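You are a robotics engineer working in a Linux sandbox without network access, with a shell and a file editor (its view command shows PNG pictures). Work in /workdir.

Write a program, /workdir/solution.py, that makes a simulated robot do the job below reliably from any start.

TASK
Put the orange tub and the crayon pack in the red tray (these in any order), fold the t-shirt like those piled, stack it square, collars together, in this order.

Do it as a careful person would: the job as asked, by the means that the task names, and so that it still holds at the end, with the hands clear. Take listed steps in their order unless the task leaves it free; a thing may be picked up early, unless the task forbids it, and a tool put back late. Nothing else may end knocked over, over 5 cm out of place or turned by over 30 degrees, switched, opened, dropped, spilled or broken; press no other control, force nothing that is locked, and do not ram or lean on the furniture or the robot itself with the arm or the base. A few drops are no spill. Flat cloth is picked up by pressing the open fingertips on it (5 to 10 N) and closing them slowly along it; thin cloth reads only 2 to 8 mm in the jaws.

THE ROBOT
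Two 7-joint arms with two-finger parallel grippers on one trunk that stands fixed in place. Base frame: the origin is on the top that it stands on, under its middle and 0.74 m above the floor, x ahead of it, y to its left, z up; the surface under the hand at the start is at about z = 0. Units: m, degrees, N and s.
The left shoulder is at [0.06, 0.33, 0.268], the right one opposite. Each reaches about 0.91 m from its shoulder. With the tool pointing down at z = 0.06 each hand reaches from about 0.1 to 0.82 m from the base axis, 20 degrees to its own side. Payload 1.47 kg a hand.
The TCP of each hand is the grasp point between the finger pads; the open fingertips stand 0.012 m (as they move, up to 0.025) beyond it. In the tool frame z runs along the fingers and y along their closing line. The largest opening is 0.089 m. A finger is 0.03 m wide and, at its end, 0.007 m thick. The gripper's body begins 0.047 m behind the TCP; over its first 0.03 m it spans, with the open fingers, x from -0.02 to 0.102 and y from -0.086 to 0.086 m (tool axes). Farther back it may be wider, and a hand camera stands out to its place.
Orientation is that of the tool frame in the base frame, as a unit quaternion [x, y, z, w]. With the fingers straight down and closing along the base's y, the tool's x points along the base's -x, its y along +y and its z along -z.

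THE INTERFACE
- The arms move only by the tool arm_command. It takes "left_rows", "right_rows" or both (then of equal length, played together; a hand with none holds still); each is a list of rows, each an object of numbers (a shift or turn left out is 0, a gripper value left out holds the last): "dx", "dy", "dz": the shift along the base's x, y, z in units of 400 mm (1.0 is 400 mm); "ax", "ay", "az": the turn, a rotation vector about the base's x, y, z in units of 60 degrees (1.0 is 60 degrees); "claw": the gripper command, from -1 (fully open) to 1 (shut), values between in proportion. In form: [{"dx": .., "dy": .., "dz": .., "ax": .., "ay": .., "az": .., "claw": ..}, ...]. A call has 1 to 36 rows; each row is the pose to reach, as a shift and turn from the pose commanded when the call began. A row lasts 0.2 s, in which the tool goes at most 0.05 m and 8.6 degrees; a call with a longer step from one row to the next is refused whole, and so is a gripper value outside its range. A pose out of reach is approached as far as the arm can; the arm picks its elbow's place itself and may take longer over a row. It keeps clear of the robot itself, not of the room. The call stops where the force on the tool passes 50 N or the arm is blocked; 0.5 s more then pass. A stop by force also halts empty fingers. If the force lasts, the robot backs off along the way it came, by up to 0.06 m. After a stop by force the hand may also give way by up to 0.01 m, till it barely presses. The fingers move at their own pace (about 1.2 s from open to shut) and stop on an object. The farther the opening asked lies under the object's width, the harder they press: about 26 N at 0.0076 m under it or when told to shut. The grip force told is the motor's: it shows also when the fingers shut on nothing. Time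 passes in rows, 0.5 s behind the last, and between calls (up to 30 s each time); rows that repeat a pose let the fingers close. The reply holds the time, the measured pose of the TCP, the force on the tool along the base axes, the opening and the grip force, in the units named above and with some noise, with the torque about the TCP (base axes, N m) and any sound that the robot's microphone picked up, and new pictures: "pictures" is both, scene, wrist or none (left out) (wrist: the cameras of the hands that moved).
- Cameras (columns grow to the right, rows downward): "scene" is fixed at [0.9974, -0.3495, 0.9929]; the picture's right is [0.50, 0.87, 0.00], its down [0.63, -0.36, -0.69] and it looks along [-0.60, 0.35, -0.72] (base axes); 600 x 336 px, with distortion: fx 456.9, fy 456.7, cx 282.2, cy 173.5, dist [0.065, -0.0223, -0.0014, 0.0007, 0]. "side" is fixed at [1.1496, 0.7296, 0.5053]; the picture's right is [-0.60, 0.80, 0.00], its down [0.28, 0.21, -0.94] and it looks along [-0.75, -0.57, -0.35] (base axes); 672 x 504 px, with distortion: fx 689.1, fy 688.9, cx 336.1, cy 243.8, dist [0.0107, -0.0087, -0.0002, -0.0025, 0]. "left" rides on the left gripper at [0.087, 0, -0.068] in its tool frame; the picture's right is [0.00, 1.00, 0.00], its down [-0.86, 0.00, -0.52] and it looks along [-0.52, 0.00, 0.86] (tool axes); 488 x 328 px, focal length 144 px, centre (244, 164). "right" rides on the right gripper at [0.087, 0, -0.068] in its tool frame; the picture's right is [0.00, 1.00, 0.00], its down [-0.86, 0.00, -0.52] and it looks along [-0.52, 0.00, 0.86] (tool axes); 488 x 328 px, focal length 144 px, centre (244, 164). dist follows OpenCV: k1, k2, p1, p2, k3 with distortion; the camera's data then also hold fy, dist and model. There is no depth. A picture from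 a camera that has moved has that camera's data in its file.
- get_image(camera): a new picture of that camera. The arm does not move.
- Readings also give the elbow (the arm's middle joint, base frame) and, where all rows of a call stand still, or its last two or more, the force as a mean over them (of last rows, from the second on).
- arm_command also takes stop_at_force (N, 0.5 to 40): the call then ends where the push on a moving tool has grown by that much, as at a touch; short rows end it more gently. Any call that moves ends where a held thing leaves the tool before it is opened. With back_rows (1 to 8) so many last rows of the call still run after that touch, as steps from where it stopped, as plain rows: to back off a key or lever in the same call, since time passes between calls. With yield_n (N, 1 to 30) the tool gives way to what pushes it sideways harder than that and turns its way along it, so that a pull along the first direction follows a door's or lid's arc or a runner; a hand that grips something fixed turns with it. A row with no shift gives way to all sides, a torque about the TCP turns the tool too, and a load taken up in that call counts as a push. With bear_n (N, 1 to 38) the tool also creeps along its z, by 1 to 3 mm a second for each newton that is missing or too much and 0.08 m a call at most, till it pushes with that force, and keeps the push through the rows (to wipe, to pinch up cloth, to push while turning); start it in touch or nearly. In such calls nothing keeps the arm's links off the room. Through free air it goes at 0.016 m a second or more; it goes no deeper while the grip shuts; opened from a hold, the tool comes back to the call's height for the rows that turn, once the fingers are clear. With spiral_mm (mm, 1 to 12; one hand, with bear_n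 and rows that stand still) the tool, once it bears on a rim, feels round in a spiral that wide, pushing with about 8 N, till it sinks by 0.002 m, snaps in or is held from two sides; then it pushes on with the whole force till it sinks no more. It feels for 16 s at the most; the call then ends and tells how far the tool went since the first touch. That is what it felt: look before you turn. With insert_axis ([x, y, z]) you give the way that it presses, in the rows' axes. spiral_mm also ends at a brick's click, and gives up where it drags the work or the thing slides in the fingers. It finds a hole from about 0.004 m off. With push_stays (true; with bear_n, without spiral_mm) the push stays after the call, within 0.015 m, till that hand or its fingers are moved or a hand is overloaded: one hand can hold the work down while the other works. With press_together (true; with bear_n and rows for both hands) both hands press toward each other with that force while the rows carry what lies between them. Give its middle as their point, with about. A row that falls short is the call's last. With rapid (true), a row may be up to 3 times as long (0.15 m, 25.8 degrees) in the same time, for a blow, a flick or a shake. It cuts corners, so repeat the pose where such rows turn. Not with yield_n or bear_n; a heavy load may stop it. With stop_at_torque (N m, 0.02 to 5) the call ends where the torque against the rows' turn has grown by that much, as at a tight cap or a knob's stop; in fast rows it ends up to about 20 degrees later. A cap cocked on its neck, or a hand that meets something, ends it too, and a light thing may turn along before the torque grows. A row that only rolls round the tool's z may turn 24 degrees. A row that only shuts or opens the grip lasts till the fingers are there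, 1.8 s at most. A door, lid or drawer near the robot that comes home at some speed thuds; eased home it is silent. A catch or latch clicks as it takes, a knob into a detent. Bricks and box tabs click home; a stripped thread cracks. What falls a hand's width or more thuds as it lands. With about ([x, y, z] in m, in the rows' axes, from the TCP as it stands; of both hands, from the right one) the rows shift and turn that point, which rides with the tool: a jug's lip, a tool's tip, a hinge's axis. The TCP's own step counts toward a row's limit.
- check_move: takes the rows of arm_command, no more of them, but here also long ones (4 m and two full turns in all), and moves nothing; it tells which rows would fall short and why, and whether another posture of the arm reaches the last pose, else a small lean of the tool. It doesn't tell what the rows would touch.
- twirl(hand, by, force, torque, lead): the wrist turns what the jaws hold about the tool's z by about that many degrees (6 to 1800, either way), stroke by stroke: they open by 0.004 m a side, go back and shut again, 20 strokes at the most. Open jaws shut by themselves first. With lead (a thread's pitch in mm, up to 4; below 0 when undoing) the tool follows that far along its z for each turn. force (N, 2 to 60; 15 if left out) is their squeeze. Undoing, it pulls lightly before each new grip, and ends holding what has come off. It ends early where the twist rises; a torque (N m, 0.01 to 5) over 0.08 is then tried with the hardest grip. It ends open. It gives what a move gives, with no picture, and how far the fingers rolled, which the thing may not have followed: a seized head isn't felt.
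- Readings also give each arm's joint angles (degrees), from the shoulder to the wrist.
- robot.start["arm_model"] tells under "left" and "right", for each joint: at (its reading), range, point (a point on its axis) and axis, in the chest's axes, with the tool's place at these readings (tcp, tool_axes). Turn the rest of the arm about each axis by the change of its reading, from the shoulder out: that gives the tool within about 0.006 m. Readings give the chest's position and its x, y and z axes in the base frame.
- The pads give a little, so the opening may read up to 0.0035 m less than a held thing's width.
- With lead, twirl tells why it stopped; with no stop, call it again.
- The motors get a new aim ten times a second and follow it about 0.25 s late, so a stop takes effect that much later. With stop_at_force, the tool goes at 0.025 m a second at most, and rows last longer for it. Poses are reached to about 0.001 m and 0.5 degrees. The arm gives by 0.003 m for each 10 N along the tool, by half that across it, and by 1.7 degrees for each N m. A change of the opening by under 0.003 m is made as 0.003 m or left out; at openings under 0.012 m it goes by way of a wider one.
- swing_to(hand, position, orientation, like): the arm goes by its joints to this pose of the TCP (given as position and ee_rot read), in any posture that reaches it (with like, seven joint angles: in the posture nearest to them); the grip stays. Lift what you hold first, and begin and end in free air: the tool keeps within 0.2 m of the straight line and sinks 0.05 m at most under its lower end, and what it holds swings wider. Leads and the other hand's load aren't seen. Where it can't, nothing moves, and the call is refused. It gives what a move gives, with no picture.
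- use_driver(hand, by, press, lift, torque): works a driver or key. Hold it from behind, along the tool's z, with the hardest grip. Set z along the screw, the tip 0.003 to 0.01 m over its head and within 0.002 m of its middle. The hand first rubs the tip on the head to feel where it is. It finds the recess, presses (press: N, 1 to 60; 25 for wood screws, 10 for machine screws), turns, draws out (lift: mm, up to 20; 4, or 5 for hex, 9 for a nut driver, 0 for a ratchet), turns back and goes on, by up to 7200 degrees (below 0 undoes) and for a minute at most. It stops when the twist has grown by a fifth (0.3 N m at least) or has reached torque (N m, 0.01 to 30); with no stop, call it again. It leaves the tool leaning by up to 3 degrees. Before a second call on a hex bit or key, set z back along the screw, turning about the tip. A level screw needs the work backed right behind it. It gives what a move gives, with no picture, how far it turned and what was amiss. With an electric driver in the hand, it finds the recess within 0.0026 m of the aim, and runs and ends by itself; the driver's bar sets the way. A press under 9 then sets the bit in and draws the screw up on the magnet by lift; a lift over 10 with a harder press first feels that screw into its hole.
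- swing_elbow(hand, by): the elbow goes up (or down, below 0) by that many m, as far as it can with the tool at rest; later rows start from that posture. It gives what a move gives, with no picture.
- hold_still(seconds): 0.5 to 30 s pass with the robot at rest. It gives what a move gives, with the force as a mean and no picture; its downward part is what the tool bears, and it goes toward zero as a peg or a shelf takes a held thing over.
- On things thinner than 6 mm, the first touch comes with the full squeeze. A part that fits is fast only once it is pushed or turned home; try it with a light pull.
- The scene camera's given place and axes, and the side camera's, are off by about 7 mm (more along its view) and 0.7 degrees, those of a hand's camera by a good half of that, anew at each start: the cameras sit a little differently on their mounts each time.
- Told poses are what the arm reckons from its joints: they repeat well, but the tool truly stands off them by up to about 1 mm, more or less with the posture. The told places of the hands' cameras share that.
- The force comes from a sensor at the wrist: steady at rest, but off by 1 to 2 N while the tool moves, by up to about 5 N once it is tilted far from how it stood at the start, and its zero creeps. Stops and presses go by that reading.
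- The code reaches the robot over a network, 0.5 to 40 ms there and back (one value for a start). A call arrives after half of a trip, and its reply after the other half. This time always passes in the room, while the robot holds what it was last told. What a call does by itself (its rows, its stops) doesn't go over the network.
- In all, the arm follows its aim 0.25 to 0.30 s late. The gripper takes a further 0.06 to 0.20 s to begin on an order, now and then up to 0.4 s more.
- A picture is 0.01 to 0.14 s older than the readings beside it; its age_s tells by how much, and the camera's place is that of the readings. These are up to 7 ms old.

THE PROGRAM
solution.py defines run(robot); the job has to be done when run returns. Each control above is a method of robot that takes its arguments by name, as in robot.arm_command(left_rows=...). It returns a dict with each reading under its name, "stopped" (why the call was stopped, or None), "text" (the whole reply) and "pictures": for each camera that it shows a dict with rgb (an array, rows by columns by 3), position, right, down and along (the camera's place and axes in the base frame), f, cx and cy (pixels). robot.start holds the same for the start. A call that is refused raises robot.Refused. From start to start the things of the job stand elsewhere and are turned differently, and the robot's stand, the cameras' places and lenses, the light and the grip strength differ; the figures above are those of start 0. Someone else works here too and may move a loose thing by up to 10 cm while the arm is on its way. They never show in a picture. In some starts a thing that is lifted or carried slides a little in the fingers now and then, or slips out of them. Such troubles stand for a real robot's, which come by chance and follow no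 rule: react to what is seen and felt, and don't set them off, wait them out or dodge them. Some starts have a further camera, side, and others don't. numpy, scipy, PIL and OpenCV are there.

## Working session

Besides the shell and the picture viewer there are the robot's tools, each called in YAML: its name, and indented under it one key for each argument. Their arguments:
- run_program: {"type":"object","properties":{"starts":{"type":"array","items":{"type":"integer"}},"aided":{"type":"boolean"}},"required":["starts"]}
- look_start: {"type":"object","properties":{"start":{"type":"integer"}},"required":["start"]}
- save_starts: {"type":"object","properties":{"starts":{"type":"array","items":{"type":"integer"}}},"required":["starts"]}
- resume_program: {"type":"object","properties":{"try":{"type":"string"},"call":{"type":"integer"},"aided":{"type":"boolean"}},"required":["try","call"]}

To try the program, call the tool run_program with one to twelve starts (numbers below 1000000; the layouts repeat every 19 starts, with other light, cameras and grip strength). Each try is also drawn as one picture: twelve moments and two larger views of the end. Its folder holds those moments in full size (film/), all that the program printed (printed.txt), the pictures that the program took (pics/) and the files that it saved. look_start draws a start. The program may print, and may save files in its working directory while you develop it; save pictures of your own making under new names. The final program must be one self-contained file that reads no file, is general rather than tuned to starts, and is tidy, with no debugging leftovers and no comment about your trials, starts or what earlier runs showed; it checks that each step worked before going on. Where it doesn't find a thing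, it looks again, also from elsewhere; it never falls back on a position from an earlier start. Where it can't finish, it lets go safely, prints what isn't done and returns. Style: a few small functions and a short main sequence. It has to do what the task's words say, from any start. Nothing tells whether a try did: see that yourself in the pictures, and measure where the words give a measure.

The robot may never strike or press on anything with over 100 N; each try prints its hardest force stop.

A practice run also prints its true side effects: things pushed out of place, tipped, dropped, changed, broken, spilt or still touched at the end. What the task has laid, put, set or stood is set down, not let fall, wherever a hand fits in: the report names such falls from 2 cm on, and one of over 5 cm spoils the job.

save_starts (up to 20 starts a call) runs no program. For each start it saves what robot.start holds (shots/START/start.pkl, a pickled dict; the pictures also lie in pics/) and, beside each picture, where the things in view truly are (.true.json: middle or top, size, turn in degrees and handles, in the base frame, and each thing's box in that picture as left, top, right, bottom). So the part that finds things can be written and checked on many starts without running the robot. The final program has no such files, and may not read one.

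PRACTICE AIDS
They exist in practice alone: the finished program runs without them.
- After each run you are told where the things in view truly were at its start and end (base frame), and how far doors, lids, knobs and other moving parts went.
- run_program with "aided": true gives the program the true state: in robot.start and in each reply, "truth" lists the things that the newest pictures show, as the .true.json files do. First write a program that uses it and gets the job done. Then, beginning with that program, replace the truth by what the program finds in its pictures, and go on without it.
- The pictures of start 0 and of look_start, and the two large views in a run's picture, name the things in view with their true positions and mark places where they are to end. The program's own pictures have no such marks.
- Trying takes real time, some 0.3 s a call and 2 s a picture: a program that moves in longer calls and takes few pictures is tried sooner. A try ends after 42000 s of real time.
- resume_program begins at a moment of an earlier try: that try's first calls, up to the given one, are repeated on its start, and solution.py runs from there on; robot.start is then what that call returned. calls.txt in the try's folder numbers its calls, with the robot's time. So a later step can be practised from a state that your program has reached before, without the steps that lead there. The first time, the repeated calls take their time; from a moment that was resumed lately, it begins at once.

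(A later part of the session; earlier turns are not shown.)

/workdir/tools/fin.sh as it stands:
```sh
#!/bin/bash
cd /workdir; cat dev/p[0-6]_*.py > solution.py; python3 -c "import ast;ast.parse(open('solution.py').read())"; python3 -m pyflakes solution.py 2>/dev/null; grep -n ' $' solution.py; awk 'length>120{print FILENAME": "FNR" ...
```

run_program:
  starts: [0,2,3,4,5,6,8,10,12,13,15,17]
  aided: true

```text
start 0: the program ran to its end; ended at 88 s after 73 calls; force stops 0; side effects: crayon pack was let fall 5 cm into its place; picture: runs/036_start0/film.png
truly, at the start (base frame, m): orange tub middle [0.47, 0.014, 0.021], turned 41.0 degrees; odds tray top [0.156, 0.085, 0.004], turned 135.0 degrees; crayon pack middle [0.232, -0.11, 0.011], turned -89.0 degrees; blue t-shirt middle [0.452, 0.326, 0.002], its own corners (two of the hem, then the upper outer ends) [[0.498, 0.045, 0.002], [0.733, 0.28, 0.002], [0.549, 0.586, 0.003], [0.192, 0.229, 0.003]], the middle of its top edge [0.308, 0.47, 0.002], 100% lying open; red tray middle [0.156, 0.085, 0.015], turned 135.0 degrees
truly, at the end (base frame, m):

start 2: the program ran to its end; ended at 155 s after 142 calls; force stops 0; side effects: none; picture: runs/036_start2/film.png
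truly, at the start (base frame, m): orange tub middle [0.344, -0.029, 0.021], turned 140.0 degrees; odds tray top [0.156, 0.085, 0.004], turned 135.0 degrees; crayon pack middle [0.134, -0.064, 0.011], turned -87.0 degrees; blue t-shirt middle [0.44, 0.292, 0.002], its own corners (two of the hem, then the upper outer ends) [[0.49, 0.011, 0.002], [0.722, 0.249, 0.002], [0.535, 0.553, 0.003], [0.182, 0.192, 0.003]], the middle of its top edge [0.295, 0.434, 0.002], 100% lying open; red tray middle [0.156, 0.085, 0.015], turned 135.0 degrees
truly, at the end (base frame, m): orange tub middle [0.13, 0.115, 0.025], turned 146.0 degrees; odds tray top [0.158, 0.09, 0.004], turned 137.0 degrees; crayon pack middle [0.182, 0.055, 0.024], turned -46.0 degrees; blue t-shirt middle [0.44, 0.292, 0.002], its own corners (two of the hem, then the upper outer ends) [[0.49, 0.011, 0.002], [0.722, 0.249, 0.002], [0.535, 0.553, 0.003], [0.182, 0.192, 0.003]], the middle of its top edge [0.295, 0.434, 0.002], 100% lying open; red tray middle [0.158, 0.09, 0.015], turned 137.0 degrees; folded blue t-shirt middle [0.759, 0.508, 0.031], turned 38.0 degrees; folded blue t-shirt middle [0.763, 0.525, 0.01], turned 35.0 degrees

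start 3: the program ran to its end; ended at 255 s after 232 calls; force stops 0; side effects: none; picture: runs/036_start3/film.png
truly, at the start (base frame, m): orange tub middle [0.316, 0.031, 0.021], turned -147.0 degrees; odds tray top [0.156, 0.085, 0.004], turned 135.0 degrees; crayon pack middle [0.261, -0.139, 0.011], turned 136.0 degrees; blue t-shirt middle [0.419, 0.307, 0.002], its own corners (two of the hem, then the upper outer ends) [[0.454, 0.023, 0.002], [0.699, 0.249, 0.002], [0.527, 0.562, 0.002], [0.156, 0.22, 0.003]], the middle of its top edge [0.282, 0.456, 0.002], 100% lying open; folded blue t-shirt middle [0.773, 0.546, 0.031], turned 24.0 degrees; red tray middle [0.156, 0.085, 0.015], turned 135.0 degrees
truly, at the end (base frame, m): orange tub middle [0.131, 0.119, 0.025], turned -175.0 degrees; odds tray top [0.157, 0.093, 0.004], turned 136.0 degrees; crayon pack middle [0.172, 0.078, 0.015], turned 136.0 degrees; blue t-shirt middle [0.419, 0.307, 0.002], its own corners (two of the hem, then the upper outer ends) [[0.454, 0.023, 0.002], [0.699, 0.249, 0.002], [0.527, 0.562, 0.002], [0.156, 0.22, 0.003]], the middle of its top edge [0.282, 0.456, 0.002], 100% lying open; red tray middle [0.157, 0.093, 0.015], turned 136.0 degrees; folded blue t-shirt middle [0.773, 0.546, 0.031], turned 24.0 degrees; folded blue t-shirt middle [0.775, 0.556, 0.01], turned 22.0 degrees

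start 4: the program ran to its end; ended at 195 s after 158 calls; force stops 0; side effects: crayon pack was let fall 4 cm into its place; picture: runs/036_start4/film.png
truly, at the start (base frame, m): orange tub middle [0.258, -0.052, 0.021], turned 13.0 degrees; odds tray top [0.156, 0.085, 0.004], turned 135.0 degrees; crayon pack middle [0.137, -0.093, 0.011], turned 145.0 degrees; blue t-shirt middle [0.42, 0.321, 0.002], its own corners (two of the hem, then the upper outer ends) [[0.474, 0.041, 0.002], [0.702, 0.283, 0.002], [0.51, 0.583, 0.003], [0.163, 0.216, 0.003]], the middle of its top edge [0.272, 0.46, 0.002], 100% lying open; red tray middle [0.156, 0.085, 0.015], turned 135.0 degrees
truly, at the end (base frame, m): orange tub middle [0.342, 0.034, 0.021], turned -56.0 degrees; odds tray top [0.157, 0.09, 0.004], turned 135.0 degrees; crayon pack middle [0.188, 0.058, 0.015], turned 127.0 degrees; blue t-shirt middle [0.42, 0.321, 0.002], its own corners (two of the hem, then the upper outer ends) [[0.474, 0.041, 0.002], [0.702, 0.283, 0.002], [0.51, 0.583, 0.003], [0.163, 0.216, 0.003]], the middle of its top edge [0.272, 0.46, 0.002], 100% lying open; red tray middle [0.157, 0.09, 0.015], turned 135.0 degrees; folded blue t-shirt middle [0.779, 0.535, 0.031], turned 60.0 degrees; folded blue t-shirt middle [0.769, 0.544, 0.01], turned 57.0 degrees

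start 5: the program ran to its end; ended at 250 s after 219 calls; force stops 0; side effects: none; picture: runs/036_start5/film.png
truly, at the start (base frame, m): orange tub middle [0.314, 0.127, 0.021], turned 100.0 degrees; odds tray top [0.156, 0.085, 0.004], turned 135.0 degrees; crayon pack middle [0.254, -0.128, 0.011], turned 96.0 degrees; blue t-shirt middle [0.452, 0.326, 0.002], its own corners (two of the hem, then the upper outer ends) [[0.498, 0.045, 0.002], [0.733, 0.28, 0.002], [0.549, 0.586, 0.003], [0.192, 0.229, 0.003]], the middle of its top edge [0.308, 0.47, 0.002], 100% lying open; red tray middle [0.156, 0.085, 0.015], turned 135.0 degrees; folded blue t-shirt middle [0.75, 0.562, 0.031], turned 54.0 degrees
truly, at the end (base frame, m): orange tub middle [0.131, 0.111, 0.025], turned 53.0 degrees; odds tray top [0.156, 0.088, 0.004], turned 135.0 degrees; crayon pack middle [0.175, 0.064, 0.015], turned 135.0 degrees; blue t-shirt middle [0.452, 0.326, 0.002], its own corners (two of the hem, then the upper outer ends) [[0.498, 0.045, 0.002], [0.733, 0.28, 0.002], [0.549, 0.586, 0.003], [0.192, 0.229, 0.003]], the middle of its top edge [0.308, 0.47, 0.002], 100% lying open; red tray middle [0.156, 0.088, 0.015], turned 135.0 degrees; folded blue t-shirt middle [0.75, 0.562, 0.031], turned 54.0 degrees; folded blue t-shirt middle [0.74, 0.572, 0.01], turned 52.0 degrees

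start 6: the program ran to its end; ended at 265 s after 225 calls; force stops 0; side effects: none; picture: runs/036_start6/film.png
truly, at the start (base frame, m): orange tub middle [0.282, 0.012, 0.021], turned 17.0 degrees; odds tray top [0.156, 0.085, 0.004], turned 135.0 degrees; crayon pack middle [0.42, 0.053, 0.011], turned -31.0 degrees; blue t-shirt middle [0.452, 0.326, 0.002], its own corners (two of the hem, then the upper outer ends) [[0.498, 0.045, 0.002], [0.733, 0.28, 0.002], [0.549, 0.586, 0.003], [0.192, 0.229, 0.003]], the middle of its top edge [0.308, 0.47, 0.002], 100% lying open; folded blue t-shirt middle [0.721, 0.635, 0.031], turned 46.0 degrees; folded blue t-shirt middle [0.719, 0.648, 0.01], turned 43.0 degrees; red tray middle [0.156, 0.085, 0.015], turned 135.0 degrees
truly, at the end (base frame, m): orange tub middle [0.128, 0.121, 0.025], turned 44.0 degrees; odds tray top [0.16, 0.098, 0.004], turned 136.0 degrees; crayon pack middle [0.176, 0.073, 0.015], turned -45.0 degrees; blue t-shirt middle [0.452, 0.326, 0.002], its own corners (two of the hem, then the upper outer ends) [[0.498, 0.045, 0.002], [0.733, 0.28, 0.002], [0.549, 0.586, 0.003], [0.192, 0.229, 0.003]], the middle of its top edge [0.308, 0.47, 0.002], 100% lying open; red tray middle [0.16, 0.098, 0.015], turned 136.0 degrees; folded blue t-shirt middle [0.721, 0.635, 0.031], turned 46.0 degrees; folded blue t-shirt middle [0.719, 0.648, 0.01], turned 43.0 degrees

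start 8: the program ran to its end; ended at 264 s after 225 calls; force stops 0; side effects: none; picture: runs/036_start8/film.png
truly, at the start (base frame, m): orange tub middle [0.401, 0.014, 0.021], turned -92.0 degrees; odds tray top [0.156, 0.085, 0.004], turned 135.0 degrees; crayon pack middle [0.309, -0.066, 0.011], turned -31.0 degrees; blue t-shirt middle [0.452, 0.326, 0.002], its own corners (two of the hem, then the upper outer ends) [[0.498, 0.045, 0.002], [0.733, 0.28, 0.002], [0.549, 0.586, 0.003], [0.192, 0.229, 0.003]], the middle of its top edge [0.308, 0.47, 0.002], 100% lying open
truly, at the end (base frame, m): orange tub middle [0.126, 0.115, 0.025], turned 39.0 degrees; odds tray top [0.155, 0.091, 0.004], turned 135.0 degrees; crayon pack middle [0.175, 0.067, 0.015], turned -45.0 degrees; blue t-shirt middle [0.452, 0.326, 0.002], its own corners (two of the hem, then the upper outer ends) [[0.498, 0.045, 0.002], [0.733, 0.28, 0.002], [0.549, 0.586, 0.003], [0.192, 0.229, 0.003]], the middle of its top edge [0.308, 0.47, 0.002], 100% lying open; red tray middle [0.155, 0.091, 0.015], turned 135.0 degrees; folded blue t-shirt middle [0.805, 0.54, 0.031], turned 64.0 degrees; folded blue t-shirt middle [0.796, 0.55, 0.01], turned 62.0 degrees

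start 10: the program ran to its end; ended at 110 s after 102 calls; force stops 0; side effects: crayon pack was let fall 2 cm into its place; picture: runs/036_start10/film.png
truly, at the start (base frame, m): orange tub middle [0.356, -0.005, 0.021], turned -144.0 degrees; odds tray top [0.156, 0.085, 0.004], turned 135.0 degrees; crayon pack middle [0.257, -0.129, 0.011], turned 19.0 degrees; blue t-shirt middle [0.456, 0.276, 0.002], its own corners (two of the hem, then the upper outer ends) [[0.505, -0.005, 0.002], [0.738, 0.232, 0.002], [0.552, 0.536, 0.003], [0.198, 0.176, 0.003]], the middle of its top edge [0.312, 0.418, 0.002], 100% lying open; red tray middle [0.156, 0.085, 0.015], turned 135.0 degrees
truly, at the end (base frame, m): orange tub middle [0.344, 0.031, 0.021], turned 7.0 degrees; odds tray top [0.154, 0.087, 0.004], turned 136.0 degrees; crayon pack middle [0.175, 0.079, 0.015], turned -52.0 degrees; blue t-shirt middle [0.456, 0.276, 0.002], its own corners (two of the hem, then the upper outer ends) [[0.505, -0.005, 0.002], [0.738, 0.232, 0.002], [0.552, 0.536, 0.003], [0.198, 0.176, 0.003]], the middle of its top edge [0.312, 0.418, 0.002], 100% lying open; red tray middle [0.154, 0.087, 0.015], turned 136.0 degrees; folded blue t-shirt middle [0.789, 0.558, 0.031], turned 70.0 degrees; folded blue t-shirt middle [0.783, 0.57, 0.01], turned 67.0 degrees

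start 12: the program ran to its end; ended at 245 s after 222 calls; force stops 0; side effects: none; picture: runs/036_start12/film.png
truly, at the start (base frame, m): orange tub middle [0.305, 0.022, 0.021], turned -84.0 degrees; odds tray top [0.156, 0.085, 0.004], turned 135.0 degrees; crayon pack middle [0.261, -0.091, 0.011], turned 120.0 degrees; blue t-shirt middle [0.452, 0.308, 0.002], its own corners (two of the hem, then the upper outer ends) [[0.5, 0.027, 0.002], [0.733, 0.264, 0.002], [0.547, 0.568, 0.003], [0.193, 0.208, 0.003]], the middle of its top edge [0.307, 0.45, 0.002], 100% lying open; red tray middle [0.156, 0.085, 0.015], turned 135.0 degrees
truly, at the end (base frame, m): orange tub middle [0.131, 0.113, 0.025], turned -4.0 degrees; odds tray top [0.159, 0.091, 0.004], turned 134.0 degrees; crayon pack middle [0.17, 0.072, 0.015], turned 135.0 degrees; blue t-shirt middle [0.452, 0.308, 0.002], its own corners (two of the hem, then the upper outer ends) [[0.5, 0.027, 0.002], [0.733, 0.264, 0.002], [0.547, 0.568, 0.003], [0.193, 0.208, 0.003]], the middle of its top edge [0.307, 0.45, 0.002], 100% lying open; red tray middle [0.159, 0.091, 0.015], turned 134.0 degrees; folded blue t-shirt middle [0.8, 0.566, 0.031], turned 72.0 degrees; folded blue t-shirt middle [0.795, 0.578, 0.01], turned 69.0 degrees

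start 13: the program ran to its end; ended at 218 s after 194 calls; force stops 0; side effects: crayon pack was let fall 4 cm into its place; picture: runs/036_start13/film.png
truly, at the start (base frame, m): orange tub middle [0.197, -0.147, 0.021], turned 19.0 degrees; odds tray top [0.156, 0.085, 0.004], turned 135.0 degrees; crayon pack middle [0.304, -0.073, 0.011], turned -173.0 degrees; blue t-shirt middle [0.446, 0.309, 0.002], its own corners (two of the hem, then the upper outer ends) [[0.491, 0.028, 0.002], [0.727, 0.262, 0.002], [0.544, 0.568, 0.003], [0.186, 0.213, 0.003]], the middle of its top edge [0.303, 0.453, 0.002], 100% lying open; folded blue t-shirt middle [0.788, 0.498, 0.031], turned 50.0 degrees; folded blue t-shirt middle [0.781, 0.511, 0.01], turned 47.0 degrees
truly, at the end (base frame, m): orange tub middle [0.187, 0.093, 0.025], turned 112.0 degrees; odds tray top [0.158, 0.091, 0.004], turned 136.0 degrees; crayon pack middle [0.166, 0.044, 0.015], turned 137.0 degrees; blue t-shirt middle [0.446, 0.309, 0.002], its own corners (two of the hem, then the upper outer ends) [[0.491, 0.028, 0.002], [0.727, 0.262, 0.002], [0.544, 0.568, 0.002], [0.186, 0.213, 0.003]], the middle of its top edge [0.303, 0.453, 0.002], 100% lying open; red tray middle [0.158, 0.091, 0.015], turned 136.0 degrees; folded blue t-shirt middle [0.788, 0.498, 0.031], turned 50.0 degrees; folded blue t-shirt middle [0.781, 0.511, 0.01], turned 47.0 degrees

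start 15: the program ran to its end; ended at 306 s after 261 calls; force stops 0; side effects: none; picture: runs/036_start15/film.png
truly, at the start (base frame, m): orange tub middle [0.449, -0.013, 0.021], turned 57.0 degrees; odds tray top [0.156, 0.085, 0.004], turned 135.0 degrees; crayon pack middle [0.273, -0.136, 0.011], turned -156.0 degrees; blue t-shirt middle [0.452, 0.326, 0.002], its own corners (two of the hem, then the upper outer ends) [[0.498, 0.045, 0.002], [0.733, 0.28, 0.002], [0.549, 0.586, 0.003], [0.192, 0.229, 0.003]], the middle of its top edge [0.308, 0.47, 0.002], 100% lying open
truly, at the end (base frame, m): orange tub middle [0.127, 0.118, 0.025], turned 51.0 degrees; odds tray top [0.156, 0.092, 0.004], turned 136.0 degrees; crayon pack middle [0.183, 0.065, 0.015], turned 137.0 degrees; blue t-shirt middle [0.452, 0.326, 0.002], its own corners (two of the hem, then the upper outer ends) [[0.498, 0.045, 0.002], [0.733, 0.28, 0.002], [0.549, 0.586, 0.003], [0.192, 0.229, 0.003]], the middle of its top edge [0.308, 0.47, 0.002], 100% lying open; red tray middle [0.156, 0.092, 0.015], turned 136.0 degrees; folded blue t-shirt middle [0.78, 0.567, 0.031], turned 28.0 degrees; folded blue t-shirt middle [0.783, 0.579, 0.01], turned 25.0 degrees

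start 17: the program ran to its end; ended at 303 s after 245 calls; force stops 0; side effects: none; picture: runs/036_start17/film.png
truly, at the start (base frame, m): orange tub middle [0.256, 0.156, 0.021], turned -165.0 degrees; odds tray top [0.156, 0.085, 0.004], turned 135.0 degrees; crayon pack middle [0.345, 0.087, 0.011], turned 51.0 degrees; blue t-shirt middle [0.452, 0.326, 0.002], its own corners (two of the hem, then the upper outer ends) [[0.498, 0.045, 0.002], [0.733, 0.28, 0.002], [0.549, 0.586, 0.003], [0.192, 0.229, 0.003]], the middle of its top edge [0.308, 0.47, 0.002], 100% lying open; red tray middle [0.156, 0.085, 0.015], turned 135.0 degrees
truly, at the end (base frame, m): orange tub middle [0.121, 0.105, 0.025], turned 45.0 degrees; odds tray top [0.15, 0.082, 0.004], turned 134.0 degrees; crayon pack middle [0.169, 0.056, 0.015], turned 134.0 degrees; blue t-shirt middle [0.452, 0.326, 0.002], its own corners (two of the hem, then the upper outer ends) [[0.498, 0.045, 0.002], [0.733, 0.28, 0.002], [0.549, 0.586, 0.003], [0.192, 0.229, 0.003]], the middle of its top edge [0.308, 0.47, 0.002], 100% lying open; folded blue t-shirt middle [0.776, 0.532, 0.031], turned 70.0 degrees; red tray middle [0.15, 0.082, 0.015], turned 134.0 degrees; folded blue t-shirt middle [0.77, 0.544, 0.01], turned 67.0 degrees
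```

```bash
cd /workdir; for s in 0 2 3 4 5 6 8 10 12 13 15 17; do echo "== $s"; grep -E 'DROP|STATE|FAILED|UNL' runs/036_start$s/log.txt | sed -e 's/   STATE//' -e "s/[][']//g" -e 's/h 0.0//' -e 's/ 0.0/ /' | cut -c1-110; done
```

```text
== 0
DROP 0 tub -87 -69
 0 tub(-87,-67,z71,y86,t0) pack(-191,84,z11,y-44,t0) tray(0,0,y0,t0) tub, pack 42 22
 1 tub(37,0,z25,y55,t180) pack(-192,83,z11,y-44,t0) tray(-1,0,y0,t0) pack 42 22
DROP 1 pack -81 27
 0 tub(37,0,z25,y55,t180) pack(-36,21,z15,y-3,t0) tray(-1,0,y0,t0)  42 22
UNLOADED tub(-199,-94,z21,y55,t180) pack(-37,21,z15,y-2,t0) tray(-23,28,y0,t0)
== 2
DROP 0 tub -53 -20
 0 tub(-59,-14,z25,y6,t0) pack(-89,120,z11,y-42,t0) tray(0,0,y0,t0) pack 42 22
DROP 1 pack 2 41
 0 tub(-58,-13,z25,y6,t0) pack(-2,22,z24,y-7,t90) tray(0,0,y0,t0)  42 4
UNLOADED tub(-190,-106,z21,y6,t0) pack(-197,31,z20,y-7,t90) tray(0,0,y0,t0)
DROP 2 tub -106 -70
 0 tub(-106,2,z21,y13,t85) pack(-197,31,z20,y-7,t90) tray(-1,0,y0,t0) tub, pack 42 4
 1 tub(36,0,z25,y9,t85) pack(-197,31,z20,y-7,t90) tray(-1,0,y0,t0) pack 42 4
DROP 3 pack -61 5
 0 tub(37,0,z25,y10,t85) pack(-52,7,z38,y4,t90) tray(0,0,y0,t0) pack 42 4
 1 tub(37,0,z25,y9,t85) pack(-41,9,z24,y-3,t90) tray(2,4,y2,t0)  42 4
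UNLOADED tub(37,0,z25,y9,t85) pack(-41,9,z24,y-3,t90) tray(2,4,y2,t0)
== 3
DROP 0 tub -102 -51
 0 tub(-125,-51,z21,y-84,t85) pack(-233,83,z11,y1,t0) tray(-1,0,y0,t0) tub, pack 42 22
 1 tub(37,-3,z25,y86,t85) pack(-233,84,z11,y1,t0) tray(0,0,y0,t0) pack 44 22
DROP 1 pack -70 16
 0 tub(37,-3,z25,y86,t85) pack(-61,16,z31,y0,t30) tray(0,0,y0,t0) pack 44 22
 1 tub(37,-2,z25,y86,t85) pack(-35,3,z15,y0,t0) tray(1,3,y1,t0)  44 22
UNLOADED tub(-177,-88,z21,y85,t85) pack(-191,45,z11,y0,t0) tray(2,5,y1,t0)
DROP 2 tub -82 -51
 0 tub(-173,-46,z21,y79,t180) pack(-191,45,z11,y0,t0) tray(2,5,y1,t0) tub, pack 42 22
 1 tub(36,0,z25,y80,t180) pack(-191,45,z11,y0,t0) tray(2,5,y1,t0) pack 42 22
DROP 3 pack -89 10
 0 tub(35,0,z25,y80,t180) pack(-103,8,z30,y0,t37) tray(1,5,y1,t0) pack 42 22
 1 tub(35,0,z25,y80,t180) pack(-103,8,z30,y0,t37) tray(1,5,y1,t0) pack 42 22
 2 tub(39,0,z25,y83,t180) pack(-20,0,z15,y0,t0) tray(1,6,y1,t0)  42 22
UNLOADED tub(-176,-87,z21,y83,t180) pack(-194,44,z11,y0,t0) tray(1,6,y1,t0)
DROP 4 tub -117 -67
 0 tub(-110,-97,z21,y78,t180) pack(-194,44,z11,y0,t0) tray(1,6,y1,t0) tub, pack 42 22
 1 tub(38,0,z25,y49,t180) pack(-194,44,z11,y0,t0) tray(1,6,y1,t0) pack 42 22
DROP 5 pack -106 19
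 0 tub(38,0,z25,y49,t180) pack(-113,21,z27,y-8,t31) tray(1,6,y1,t0) pack 42 22
 1 tub(36,0,z25,y49,t180) pack(-21,0,z15,y0,t0) tray(1,7,y1,t0)  42 22
== 4
DROP 0 tub -55 9
 0 tub(-56,-4,z25,y7,t0) pack(-112,137,z11,y10,t0) tray(-1,-1,y0,t0) pack 42 22
DROP 1 pack -43 62
 0 tub(-56,-4,z25,y7,t0) pack(-46,111,z11,y5,t180) tray(-1,-1,y0,t0) pack 42 22
 1 tub(-56,-4,z25,y7,t0) pack(33,1,z15,y-1,t180) tray(-1,0,y0,t0)  42 22
UNLOADED tub(-55,-3,z25,y7,t0) pack(-193,37,z12,y-1,t180) tray(1,1,y0,t0)
DROP 2 tub -98 -69
 0 tub(-55,-3,z25,y7,t0) pack(-193,37,z12,y-1,t180) tray(1,1,y0,t0) tub, pack 42 22
 1 tub(-55,-3,z25,y7,t0) pack(-193,37,z12,y-1,t180) tray(1,1,y0,t0) pack 42 22
DROP 3 pack -82 4
 0 tub(43,-1,z25,y-13,t0) pack(-67,3,z33,y0,t145) tray(0,2,y0,t0) pack 42 22
 1 tub(43,0,z25,y-12,t0) pack(-39,2,z15,y0,t180) tray(1,4,y0,t0)  42 22
UNLOADED tub(-170,-91,z21,y-11,t0) pack(-44,0,z15,y-8,t180) tray(1,4,y0,t0)
== 5
DROP 0 tub -36 -77
 0 tub(-41,-108,z21,y-2,t85) pack(-220,80,z11,y-39,t0) tray(-1,0,y0,t0) tub, pack 42 22
 1 tub(36,3,z25,y-88,t85) pack(-220,82,z11,y-39,t0) tray(0,0,y0,t0) pack 44 22
DROP 1 pack -120 28
 0 tub(35,2,z25,y-88,t85) pack(-123,33,z26,y-18,t27) tray(-1,0,y0,t0) pack 44 22
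 1 tub(36,3,z25,y88,t85) pack(-22,2,z15,y1,t0) tray(-1,1,y0,t0)  42 22
UNLOADED tub(-176,-96,z21,y89,t85) pack(-192,36,z11,y0,t0) tray(-1,1,y0,t0)
DROP 2 tub -53 -49
 0 tub(-33,-28,z25,y-76,t85) pack(-191,37,z11,y0,t0) tray(0,1,y0,t0) tub, pack 44 22
 1 tub(39,0,z25,y3,t85) pack(-191,36,z11,y0,t0) tray(-1,0,y0,t0) pack 42 22
DROP 3 pack -69 10
 0 tub(39,0,z25,y2,t85) pack(-60,14,z31,y1,t29) tray(-1,0,y0,t0) pack 42 22
 1 tub(41,0,z25,y2,t85) pack(-32,2,z15,y-1,t0) tray(0,0,y0,t0)  42 22
UNLOADED tub(-177,-99,z21,y2,t85) pack(-191,34,z11,y-1,t0) tray(-1,0,y0,t0)
DROP 4 tub -106 -73
 0 tub(-72,-120,z21,y-18,t85) pack(-191,34,z11,y-1,t0) tray(-1,0,y0,t0) tub, pack 42 22
 1 tub(33,0,z25,y-82,t85) pack(-192,35,z11,y-1,t0) tray(-1,0,y0,t0) pack 42 22
 0 tub(33,0,z25,y-82,t85) pack(-131,-14,z11,y-1,t0) tray(-1,0,y0,t0) pack 42 22
 1 tub(33,1,z25,y-82,t85) pack(-30,3,z15,y0,t0) tray(0,2,y0,t0)  42 22
== 6
DROP 0 tub -108 -32
 0 tub(-117,-21,z21,y64,t0) pack(-210,-164,z11,y14,t0) tray(-1,0,y0,t0) tub, pack 42 22
 1 tub(43,0,z25,y65,t0) pack(-210,-164,z11,y14,t0) tray(-1,0,y0,t0) pack 42 22
DROP 1 pack -85 -51
 0 tub(43,0,z25,y65,t0) pack(-104,-53,z29,y1,t35) tray(-1,0,y0,t0) pack 42 22
 1 tub(42,1,z25,y65,t0) pack(-15,1,z15,y-1,t0) tray(-1,0,y0,t0)  42 22
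UNLOADED tub(-171,-95,z21,y65,t0) pack(-190,35,z11,y-1,t0) tray(-2,0,y0,t0)
DROP 2 tub -30 -31
 0 tub(-52,28,z25,y6,t85) pack(-190,35,z11,y-1,t0) tray(-2,0,y0,t0) pack 44 22
DROP 3 pack -97 22
 0 tub(-14,26,z25,y-12,t85) pack(-108,25,z29,y-9,t31) tray(-2,0,y0,t0) tub, pack 42 22
 1 tub(43,3,z25,y80,t85) pack(-109,24,z28,y-9,t30) tray(-2,1,y0,t0) pack 42 22
 2 tub(43,3,z25,y80,t85) pack(-18,0,z15,y-2,t0) tray(-1,2,y0,t0)  42 22
UNLOADED tub(-180,-100,z21,y80,t85) pack(-195,35,z11,y-1,t0) tray(0,4,y-1,t0)
DROP 4 tub -44 -34
 0 tub(-4,-29,z25,y-2,t85) pack(-194,36,z11,y-1,t0) tray(1,4,y-1,t0) tub, pack 44 22
 1 tub(39,3,z25,y88,t85) pack(-195,36,z11,y-1,t0) tray(1,5,y-1,t0) pack 42 22
DROP 5 pack -70 9
 0 tub(39,3,z25,y88,t85) pack(-62,8,z31,y0,t31) tray(1,5,y-1,t0) pack 42 22
 1 tub(38,5,z25,y88,t85) pack(-28,6,z15,y-1,t0) tray(4,12,y1,t0)  42 22
== 8
DROP 0 tub -59 -46
 0 tub(-57,0,z25,y-5,t85) pack(-214,-1,z11,y14,t0) tray(0,0,y0,t0) pack 44 22
DROP 1 pack -74 2
 0 tub(18,-12,z25,y-20,t85) pack(-137,5,z11,y0,t0) tray(-1,0,y0,t0) tub, pack 42 22
 1 tub(-44,4,z25,y88,t85) pack(-137,7,z11,y0,t0) tray(0,0,y0,t0) pack 44 22
 2 tub(-45,5,z25,y88,t85) pack(36,3,z15,y-1,t0) tray(0,1,y0,t0)  44 22
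UNLOADED tub(-174,-96,z21,y89,t85) pack(-195,36,z11,y-1,t0) tray(-1,1,y0,t0)
DROP 2 tub -51 -36
 0 tub(-22,-11,z25,y-61,t0) pack(-194,37,z11,y-1,t0) tray(0,1,y0,t0) tub, pack 42 22
 1 tub(48,2,z25,y28,t0) pack(-194,37,z11,y-1,t0) tray(0,1,y0,t0) pack 42 22
DROP 3 pack -111 18
 0 tub(47,2,z25,y28,t0) pack(-115,24,z27,y-1,t29) tray(-1,1,y0,t0) pack 42 22
 1 tub(47,2,z25,y28,t0) pack(-21,4,z15,y0,t0) tray(-1,3,y0,t0)  42 22
UNLOADED tub(-176,-99,z21,y28,t0) pack(-194,37,z11,y0,t0) tray(-1,3,y0,t0)
DROP 4 tub -90 -59
 0 tub(-114,-49,z21,y74,t85) pack(-194,37,z11,y0,t0) tray(-1,3,y0,t0) tub, pack 42 22
 1 tub(36,2,z25,y83,t85) pack(-194,37,z11,y0,t0) tray(-1,3,y0,t0) pack 44 22
DROP 5 pack -65 5
 0 tub(36,2,z25,y83,t85) pack(-60,7,z31,y1,t29) tray(-1,3,y0,t0) pack 44 22
 1 tub(37,3,z25,y84,t85) pack(-31,2,z15,y0,t0) tray(-1,5,y0,t0)  44 22
== 10
DROP 0 tub -109 -53
 0 tub(-153,-82,z21,y49,t0) pack(-223,83,z11,y63,t0) tray(-2,0,y1,t0) tub, pack 42 22
 1 tub(40,-1,z25,y51,t0) pack(-223,83,z11,y63,t0) tray(-2,0,y1,t0) pack 42 22
DROP 1 pack -89 26
 0 tub(40,-1,z25,y51,t0) pack(-104,18,z30,y0,t36) tray(-2,0,y1,t0) pack 42 22
 1 tub(40,-1,z25,y51,t0) pack(-104,18,z30,y0,t36) tray(-2,0,y1,t0) pack 42 22
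 2 tub(40,-1,z25,y51,t0) pack(-104,18,z30,y0,t36) tray(-2,0,y1,t0) pack 42 22
 3 tub(40,-1,z25,y51,t0) pack(-16,-1,z15,y0,t0) tray(-2,1,y1,t0)  42 22
UNLOADED tub(-175,-91,z21,y51,t0) pack(-20,-8,z15,y-8,t0) tray(-2,1,y1,t0)
== 12
DROP 0 tub -104 -40
 0 tub(-108,0,z21,y-52,t0) pack(-199,49,z11,y-15,t0) tray(-1,0,y0,t0) tub, pack 42 22
 1 tub(41,3,z25,y-52,t0) pack(-199,49,z11,y-15,t0) tray(-1,0,y0,t0) pack 42 22
DROP 1 pack -114 29
 0 tub(41,3,z25,y-52,t0) pack(-118,31,z26,y-3,t27) tray(-1,0,y0,t0) pack 42 22
 1 tub(41,3,z25,y-52,t0) pack(-24,1,z15,y0,t0) tray(-1,0,y0,t0)  42 22
UNLOADED tub(-174,-95,z21,y-52,t0) pack(-193,36,z11,y1,t0) tray(-1,0,y0,t0)
DROP 2 tub -59 -51
 0 tub(-75,-146,z21,y38,t180) pack(-193,36,z11,y1,t0) tray(-1,0,y0,t0) tub, pack 42 22
 1 tub(37,3,z25,y38,t180) pack(-193,36,z11,y1,t0) tray(-1,0,y0,t0) pack 42 22
DROP 3 pack -56 -4
 0 tub(37,3,z25,y38,t180) pack(-54,-3,z29,y-7,t26) tray(-1,0,y0,t0) pack 42 22
 1 tub(37,4,z25,y39,t180) pack(-33,5,z15,y1,t0) tray(2,2,y-1,t0)  42 22
UNLOADED tub(-172,-94,z21,y39,t180) pack(-193,37,z11,y1,t0) tray(2,3,y-1,t0)
DROP 4 tub -97 -70
 0 tub(-133,-79,z21,y41,t180) pack(-193,37,z11,y1,t0) tray(2,3,y-1,t0) tub, pack 42 22
 1 tub(35,4,z25,y42,t180) pack(-193,37,z11,y1,t0) tray(2,3,y-1,t0) pack 42 22
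DROP 5 pack -94 22
 0 tub(35,4,z25,y42,t180) pack(-111,19,z28,y2,t31) tray(2,3,y-1,t0) pack 42 22
 1 tub(35,4,z25,y42,t180) pack(-21,5,z15,y1,t0) tray(3,5,y-1,t0)  42 22
== 13
DROP 0 tub -94 78
 0 tub(-98,108,z21,y62,t0) pack(-216,7,z11,y52,t0) tray(0,0,y0,t0) tub, pack 42 22
 1 tub(43,1,z25,y-89,t0) pack(-216,7,z11,y52,t0) tray(0,0,y0,t0) pack 42 22
DROP 1 pack -102 3
 0 tub(43,0,z25,y-89,t0) pack(-109,0,z29,y12,t30) tray(-1,0,y0,t0) pack 42 22
 1 tub(43,0,z25,y-89,t0) pack(-17,2,z15,y1,t0) tray(-1,0,y0,t0)  42 22
UNLOADED tub(-173,-99,z21,y-89,t0) pack(-191,36,z11,y1,t0) tray(0,0,y0,t0)
DROP 2 tub -118 -72
 0 tub(-93,-169,z21,y-85,t85) pack(-191,38,z11,y0,t0) tray(-1,0,y1,t0) tub, pack 42 22
 1 tub(36,0,z25,y-57,t85) pack(-191,38,z11,y0,t0) tray(-1,0,y1,t0) pack 44 22
DROP 3 pack -108 17
 0 tub(36,0,z25,y-57,t85) pack(-113,25,z27,y-2,t30) tray(-2,0,y1,t0) pack 44 22
 1 tub(39,0,z25,y7,t85) pack(-21,2,z15,y-3,t0) tray(-1,3,y0,t0)  42 22
UNLOADED tub(-180,-96,z21,y33,t85) pack(-193,38,z11,y-3,t0) tray(1,4,y0,t0)
DROP 4 tub -38 -43
 0 tub(-36,-2,z25,y-72,t85) pack(-193,42,z11,y-4,t0) tray(1,5,y1,t0) pack 44 22
DROP 5 pack -67 25
 0 tub(-19,-21,z25,y-24,t85) pack(-38,28,z15,y1,t0) tray(2,5,y1,t0)  44 22
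== 15
DROP 0 tub -84 -48
 0 tub(-230,-46,z21,y82,t180) pack(-239,73,z11,y69,t0) tray(0,0,y0,t0) tub, pack 42 22
 1 tub(37,0,z25,y81,t180) pack(-239,73,z11,y69,t0) tray(0,0,y0,t0) pack 42 22
DROP 1 pack -117 25
 0 tub(36,0,z25,y81,t180) pack(-120,21,z26,y24,t28) tray(-1,0,y0,t0) pack 42 22
 1 tub(37,0,z25,y81,t180) pack(-20,2,z15,y-2,t0) tray(0,0,y0,t0)  42 22
UNLOADED tub(-179,-91,z21,y81,t180) pack(-190,42,z11,y-3,t0) tray(1,3,y1,t0)
DROP 2 tub -81 -52
 0 tub(-170,-59,z21,y-89,t85) pack(-190,42,z11,y-3,t0) tray(1,3,y1,t0) tub, pack 42 22
 1 tub(-170,-59,z21,y-89,t85) pack(-190,42,z11,y-3,t0) tray(1,3,y1,t0) tub, pack 42 22
 2 tub(25,3,z25,y-88,t85) pack(-191,42,z11,y-3,t0) tray(1,4,y1,t0) tub, pack 42 22
 3 tub(-48,2,z25,y-42,t85) pack(-191,42,z11,y-3,t0) tray(1,4,y1,t0) pack 42 22
DROP 3 pack -70 18
 0 tub(-22,-24,z25,y-61,t85) pack(-126,24,z11,y0,t0) tray(1,4,y1,t0) tub, pack 44 22
 1 tub(35,-3,z25,y30,t85) pack(-127,26,z11,y-1,t0) tray(0,4,y2,t0) pack 42 22
 2 tub(36,-4,z25,y31,t85) pack(-31,2,z15,y-1,t0) tray(0,5,y2,t0)  42 22
UNLOADED tub(-183,-87,z21,y37,t85) pack(-194,42,z11,y0,t0) tray(0,5,y1,t0)
DROP 4 tub -107 -57
 0 tub(-219,-57,z21,y-85,t85) pack(-194,42,z11,y0,t0) tray(0,5,y1,t0) tub, pack 42 22
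 1 tub(38,2,z25,y-84,t85) pack(-195,43,z11,y0,t0) tray(0,6,y1,t0) pack 44 22
DROP 5 pack -81 12
 0 tub(38,2,z25,y-84,t85) pack(-64,6,z32,y0,t33) tray(0,6,y1,t0) pack 44 22
 1 tub(38,1,z25,y-85,t85) pack(-38,0,z15,y1,t0) tray(0,6,y1,t0)  44 22
== 17
DROP 0 tub 27 -20
 0 tub(-7,10,z25,y48,t85) pack(-132,-135,z11,y-84,t0) tray(0,0,y0,t0) tub, pack 42 22
 1 tub(43,2,z25,y-62,t85) pack(-135,-134,z11,y-85,t0) tray(-2,-1,y1,t0) pack 44 22
DROP 1 pack -97 -83
 0 tub(43,2,z25,y-62,t85) pack(-96,-76,z11,y-51,t0) tray(-2,-1,y1,t0) pack 44 22
 1 tub(44,0,z25,y-63,t85) pack(-28,0,z15,y-89,t0) tray(-3,-6,y0,t0)  44 22
UNLOADED tub(-161,-114,z21,y-60,t85) pack(-196,25,z11,y-89,t0) tray(-4,-5,y0,t0)
DROP 2 tub -42 -57
 0 tub(-82,-110,z21,y36,t180) pack(-196,25,z11,y-89,t0) tray(-4,-5,y0,t0) tub, pack 42 22
 1 tub(36,2,z25,y-24,t180) pack(-196,25,z11,y-89,t0) tray(-4,-5,y0,t0) pack 42 22
DROP 3 pack -64 7
 0 tub(36,2,z25,y-24,t180) pack(-59,7,z31,y-14,t26) tray(-4,-5,y0,t0) pack 42 22
 1 tub(37,2,z25,y-24,t180) pack(-41,0,z15,y2,t0) tray(-6,-6,y-1,t0)  42 22
UNLOADED tub(-169,-107,z21,y-24,t180) pack(-190,24,z11,y2,t0) tray(-6,-6,y-1,t0)
DROP 4 tub -36 -47
 0 tub(-47,28,z25,y3,t85) pack(-190,24,z11,y2,t0) tray(-6,-6,y-1,t0) pack 44 22
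DROP 5 pack -71 16
 0 tub(-26,28,z25,y2,t85) pack(-138,12,z11,y-4,t0) tray(-7,-6,y-1,t0) tub, pack 42 22
 1 tub(-26,28,z25,y2,t85) pack(-138,12,z11,y-4,t0) tray(-7,-6,y-1,t0) tub, pack 42 22
 2 tub(-26,28,z25,y2,t85) pack(-138,12,z11,y-4,t0) tray(-7,-6,y-1,t0) tub, pack 44 22
 3 tub(37,4,z25,y-90,t85) pack(-138,13,z11,y-4,t0) tray(-6,-5,y-1,t0) pack 42 22
 4 tub(36,4,z25,y-89,t85) pack(-31,4,z15,y0,t0) tray(-6,-3,y-1,t0)  42 22
```

```bash
cd /workdir; tools/fin.sh; python3 tools/mock.py | tail -2; cp solution.py dev/old/solution_037.py; cp dev/p2_vision.py dev/old/p2_037.py; cp dev/p3_tray.py dev/old/p3_037.py; sed -n '/into the tray/,/seeing cloth/p' solution.py
```

```text
  801  4555 37316 solution.py
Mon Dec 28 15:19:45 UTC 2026
calls 69 pics left 0
# ---------------------------------------------------------------- into the tray

LEFT_ASIDE = pose(on_table(0.12, 0.27), 0.22, 200)
TRAY_VIEWS = (((0.22, 0.06), -45), ((0.22, -0.08), -135), ((0.38, 0.12), -45), ((0.2, 0.15), -10))


def survey(arms):
    """Finds the tray, the tub and the pack with the right hand's camera, from more places if need be."""
    things = {}
    for xy, yaw in TRAY_VIEWS:
        arms.move({"right": arms.raised("right", 0.12)}, {"right": view_pose("right", xy, 0.36, yaw)},
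                  opening=OPEN, rest=1)
        cam = arms.picture("right")
        for name in SHAPES:
            things[name] = things.get(name) or find_solid(cam, name)
        if all(things.values()):
            return things
    raise Trouble("not found: " + ", ".join(name for name, thing in things.items() if not thing))


def post_clearance(xy, yaw):
    """How far the hand's body and its camera keep from the robot's columns and trunk."""
    parts = [xy + out * heading(yaw + turn) for turn, out in ((0, 0.05), (90, 0.07), (180, 0.1), (270, 0.07))]
    return min(distance(part, post) for part in parts for post in POSTS) - 0.075


def grip_on(arms, thing, others):
    """The right hand's pose round the thing: with room for the fingers, and upright if that is in reach."""
    def merit(choice):
        xy, yaw = choice
        half = thing.width(yaw + 90) / 2
        fingers = [xy + side * (half + 0.025) * heading(yaw + 90) + edge * heading(yaw)
                   for side in (-1, 1) for edge in (-0.015, 0.015)]
        room = min(np.sign(other.depth_of(thing.xy)) * other.depth_of(finger) for other in others for finger in fingers)
        at_joint_end = abs(wrap(yaw - bearing(xy - SHOULDER["right"]))) < 20
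        effort = 3 * (half + distance(xy, thing.xy)) + 3e-5 * abs(yaw - arms.at["right"][3]) + at_joint_end
        return min(50 * room, room, 0.02) + 3 * min(post_clearance(xy, yaw), 0.035) - effort

    yaws = wrist_yaw("right", thing.xy, thing.yaw + np.arange(0, 360, 15 if thing.round else 90))
    choices = [(thing.xy + shift * heading(yaw), yaw) for yaw in yaws for shift in (0, -0.01, 0.01)]
    grips = [pose(xy, 0.034 if thing.round else 0.028, yaw, tilt)
             for xy, yaw in sorted(choices, key=merit, reverse=True)[:6] for tilt in (0, -15, 15)]
    return next((grip for grip in grips if arms.reaches("right", up(grip, 0.06), grip)), grips[0])


def pick_up(arms, name, things):
    """Takes the thing with the right hand. True if it is held and lifted."""
    thing, others = things[name], [other for key, other in things.items() if key != name]
    for _ in range(4):
        arms.move({"right": up(grip_on(arms, thing, others), 0.06)}, opening=OPEN, rest=1)
        thing, before = find_solid(arms.picture("right"), name), thing
        if thing is None:
            return False
        if distance(thing.xy, before.xy) < 0.015:
            break
    grip = grip_on(arms, thing, others)
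    arms.move({"right": up(grip, 0.04)}, opening=thing.width(grip[3] + 90) + 0.024, rest=1)
    again = find_solid(arms.picture("right"), name)
    if again is None or distance(again.xy, thing.xy) > 0.008:
        return False
    grip[:2] += again.xy - thing.xy
    if not arms.move({"right": grip}, step=0.01, stop_at_force=6):  # a finger may have met the tray's rim
        arms.move({"right": up(arms.at["right"], 0.003)})
    arms.jaws(["right"], 0)
    return arms.opening("right") > 0.015 and arms.move({"right": up(arms.at["right"], 0.05)}, step=0.025)


def put_in_tray(arms, name, things):
    """One go at setting the thing down in the free half of the tray."""
    tray, other = things["tray"], things["pack" if name == "tub" else "tub"]
    if pick_up(arms, name, things):
        held = arms.at["right"]
        ends = [tray.xy + side * (0.044 if name == "tub" else 0.032) * heading(tray.yaw) for side in (-1, 1)]
        spot = max(ends, key=lambda end: distance(end, other.xy if tray.depth_of(other.xy) > 0 else held))
        yaw = min(wrist_yaw("right", spot, tray.yaw + np.array([0, 180])), key=lambda yaw: abs(yaw - held[3]))
        arms.move({"right": pose(spot, held[2], yaw, held[4])}, step=0.03)
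        if arms.opening("right") > 0.015:
            arms.move({"right": pose(spot, 0.025, yaw, held[4])}, step=0.01, stop_at_force=4)
    arms.jaws(["right"], arms.opening("right") + 0.016)


def not_in_tray(tub, pack, tray):
    """What is still to be put in. The pack has to be clear of the rim, and the tub has to leave it room."""
    pack_in = min(map(tray.depth_of, pack.outline())) > 0.002 and pack.depth_of(tub.xy) < -0.012
    tub_in = tray.depth_of(tub.xy) > 0.015 and (pack_in or abs((tub.xy - tray.xy) @ heading(tray.yaw)) > 0.033)
    return [name for name, done in (("tub", tub_in), ("pack", pack_in)) if not done]


def fill_tray(arms):
    arms.swing("left", LEFT_ASIDE)
    arms.swing("right", view_pose("right", TRAY_VIEWS[0][0], 0.36, TRAY_VIEWS[0][1]))
    for _ in range(9):
        things = survey(arms)
        todo = not_in_tray(**things)
        if not todo:
            return
        put_in_tray(arms, todo[0], things)
    raise Trouble("not in the tray: " + ", ".join(todo))

# ---------------------------------------------------------------- seeing cloth
```

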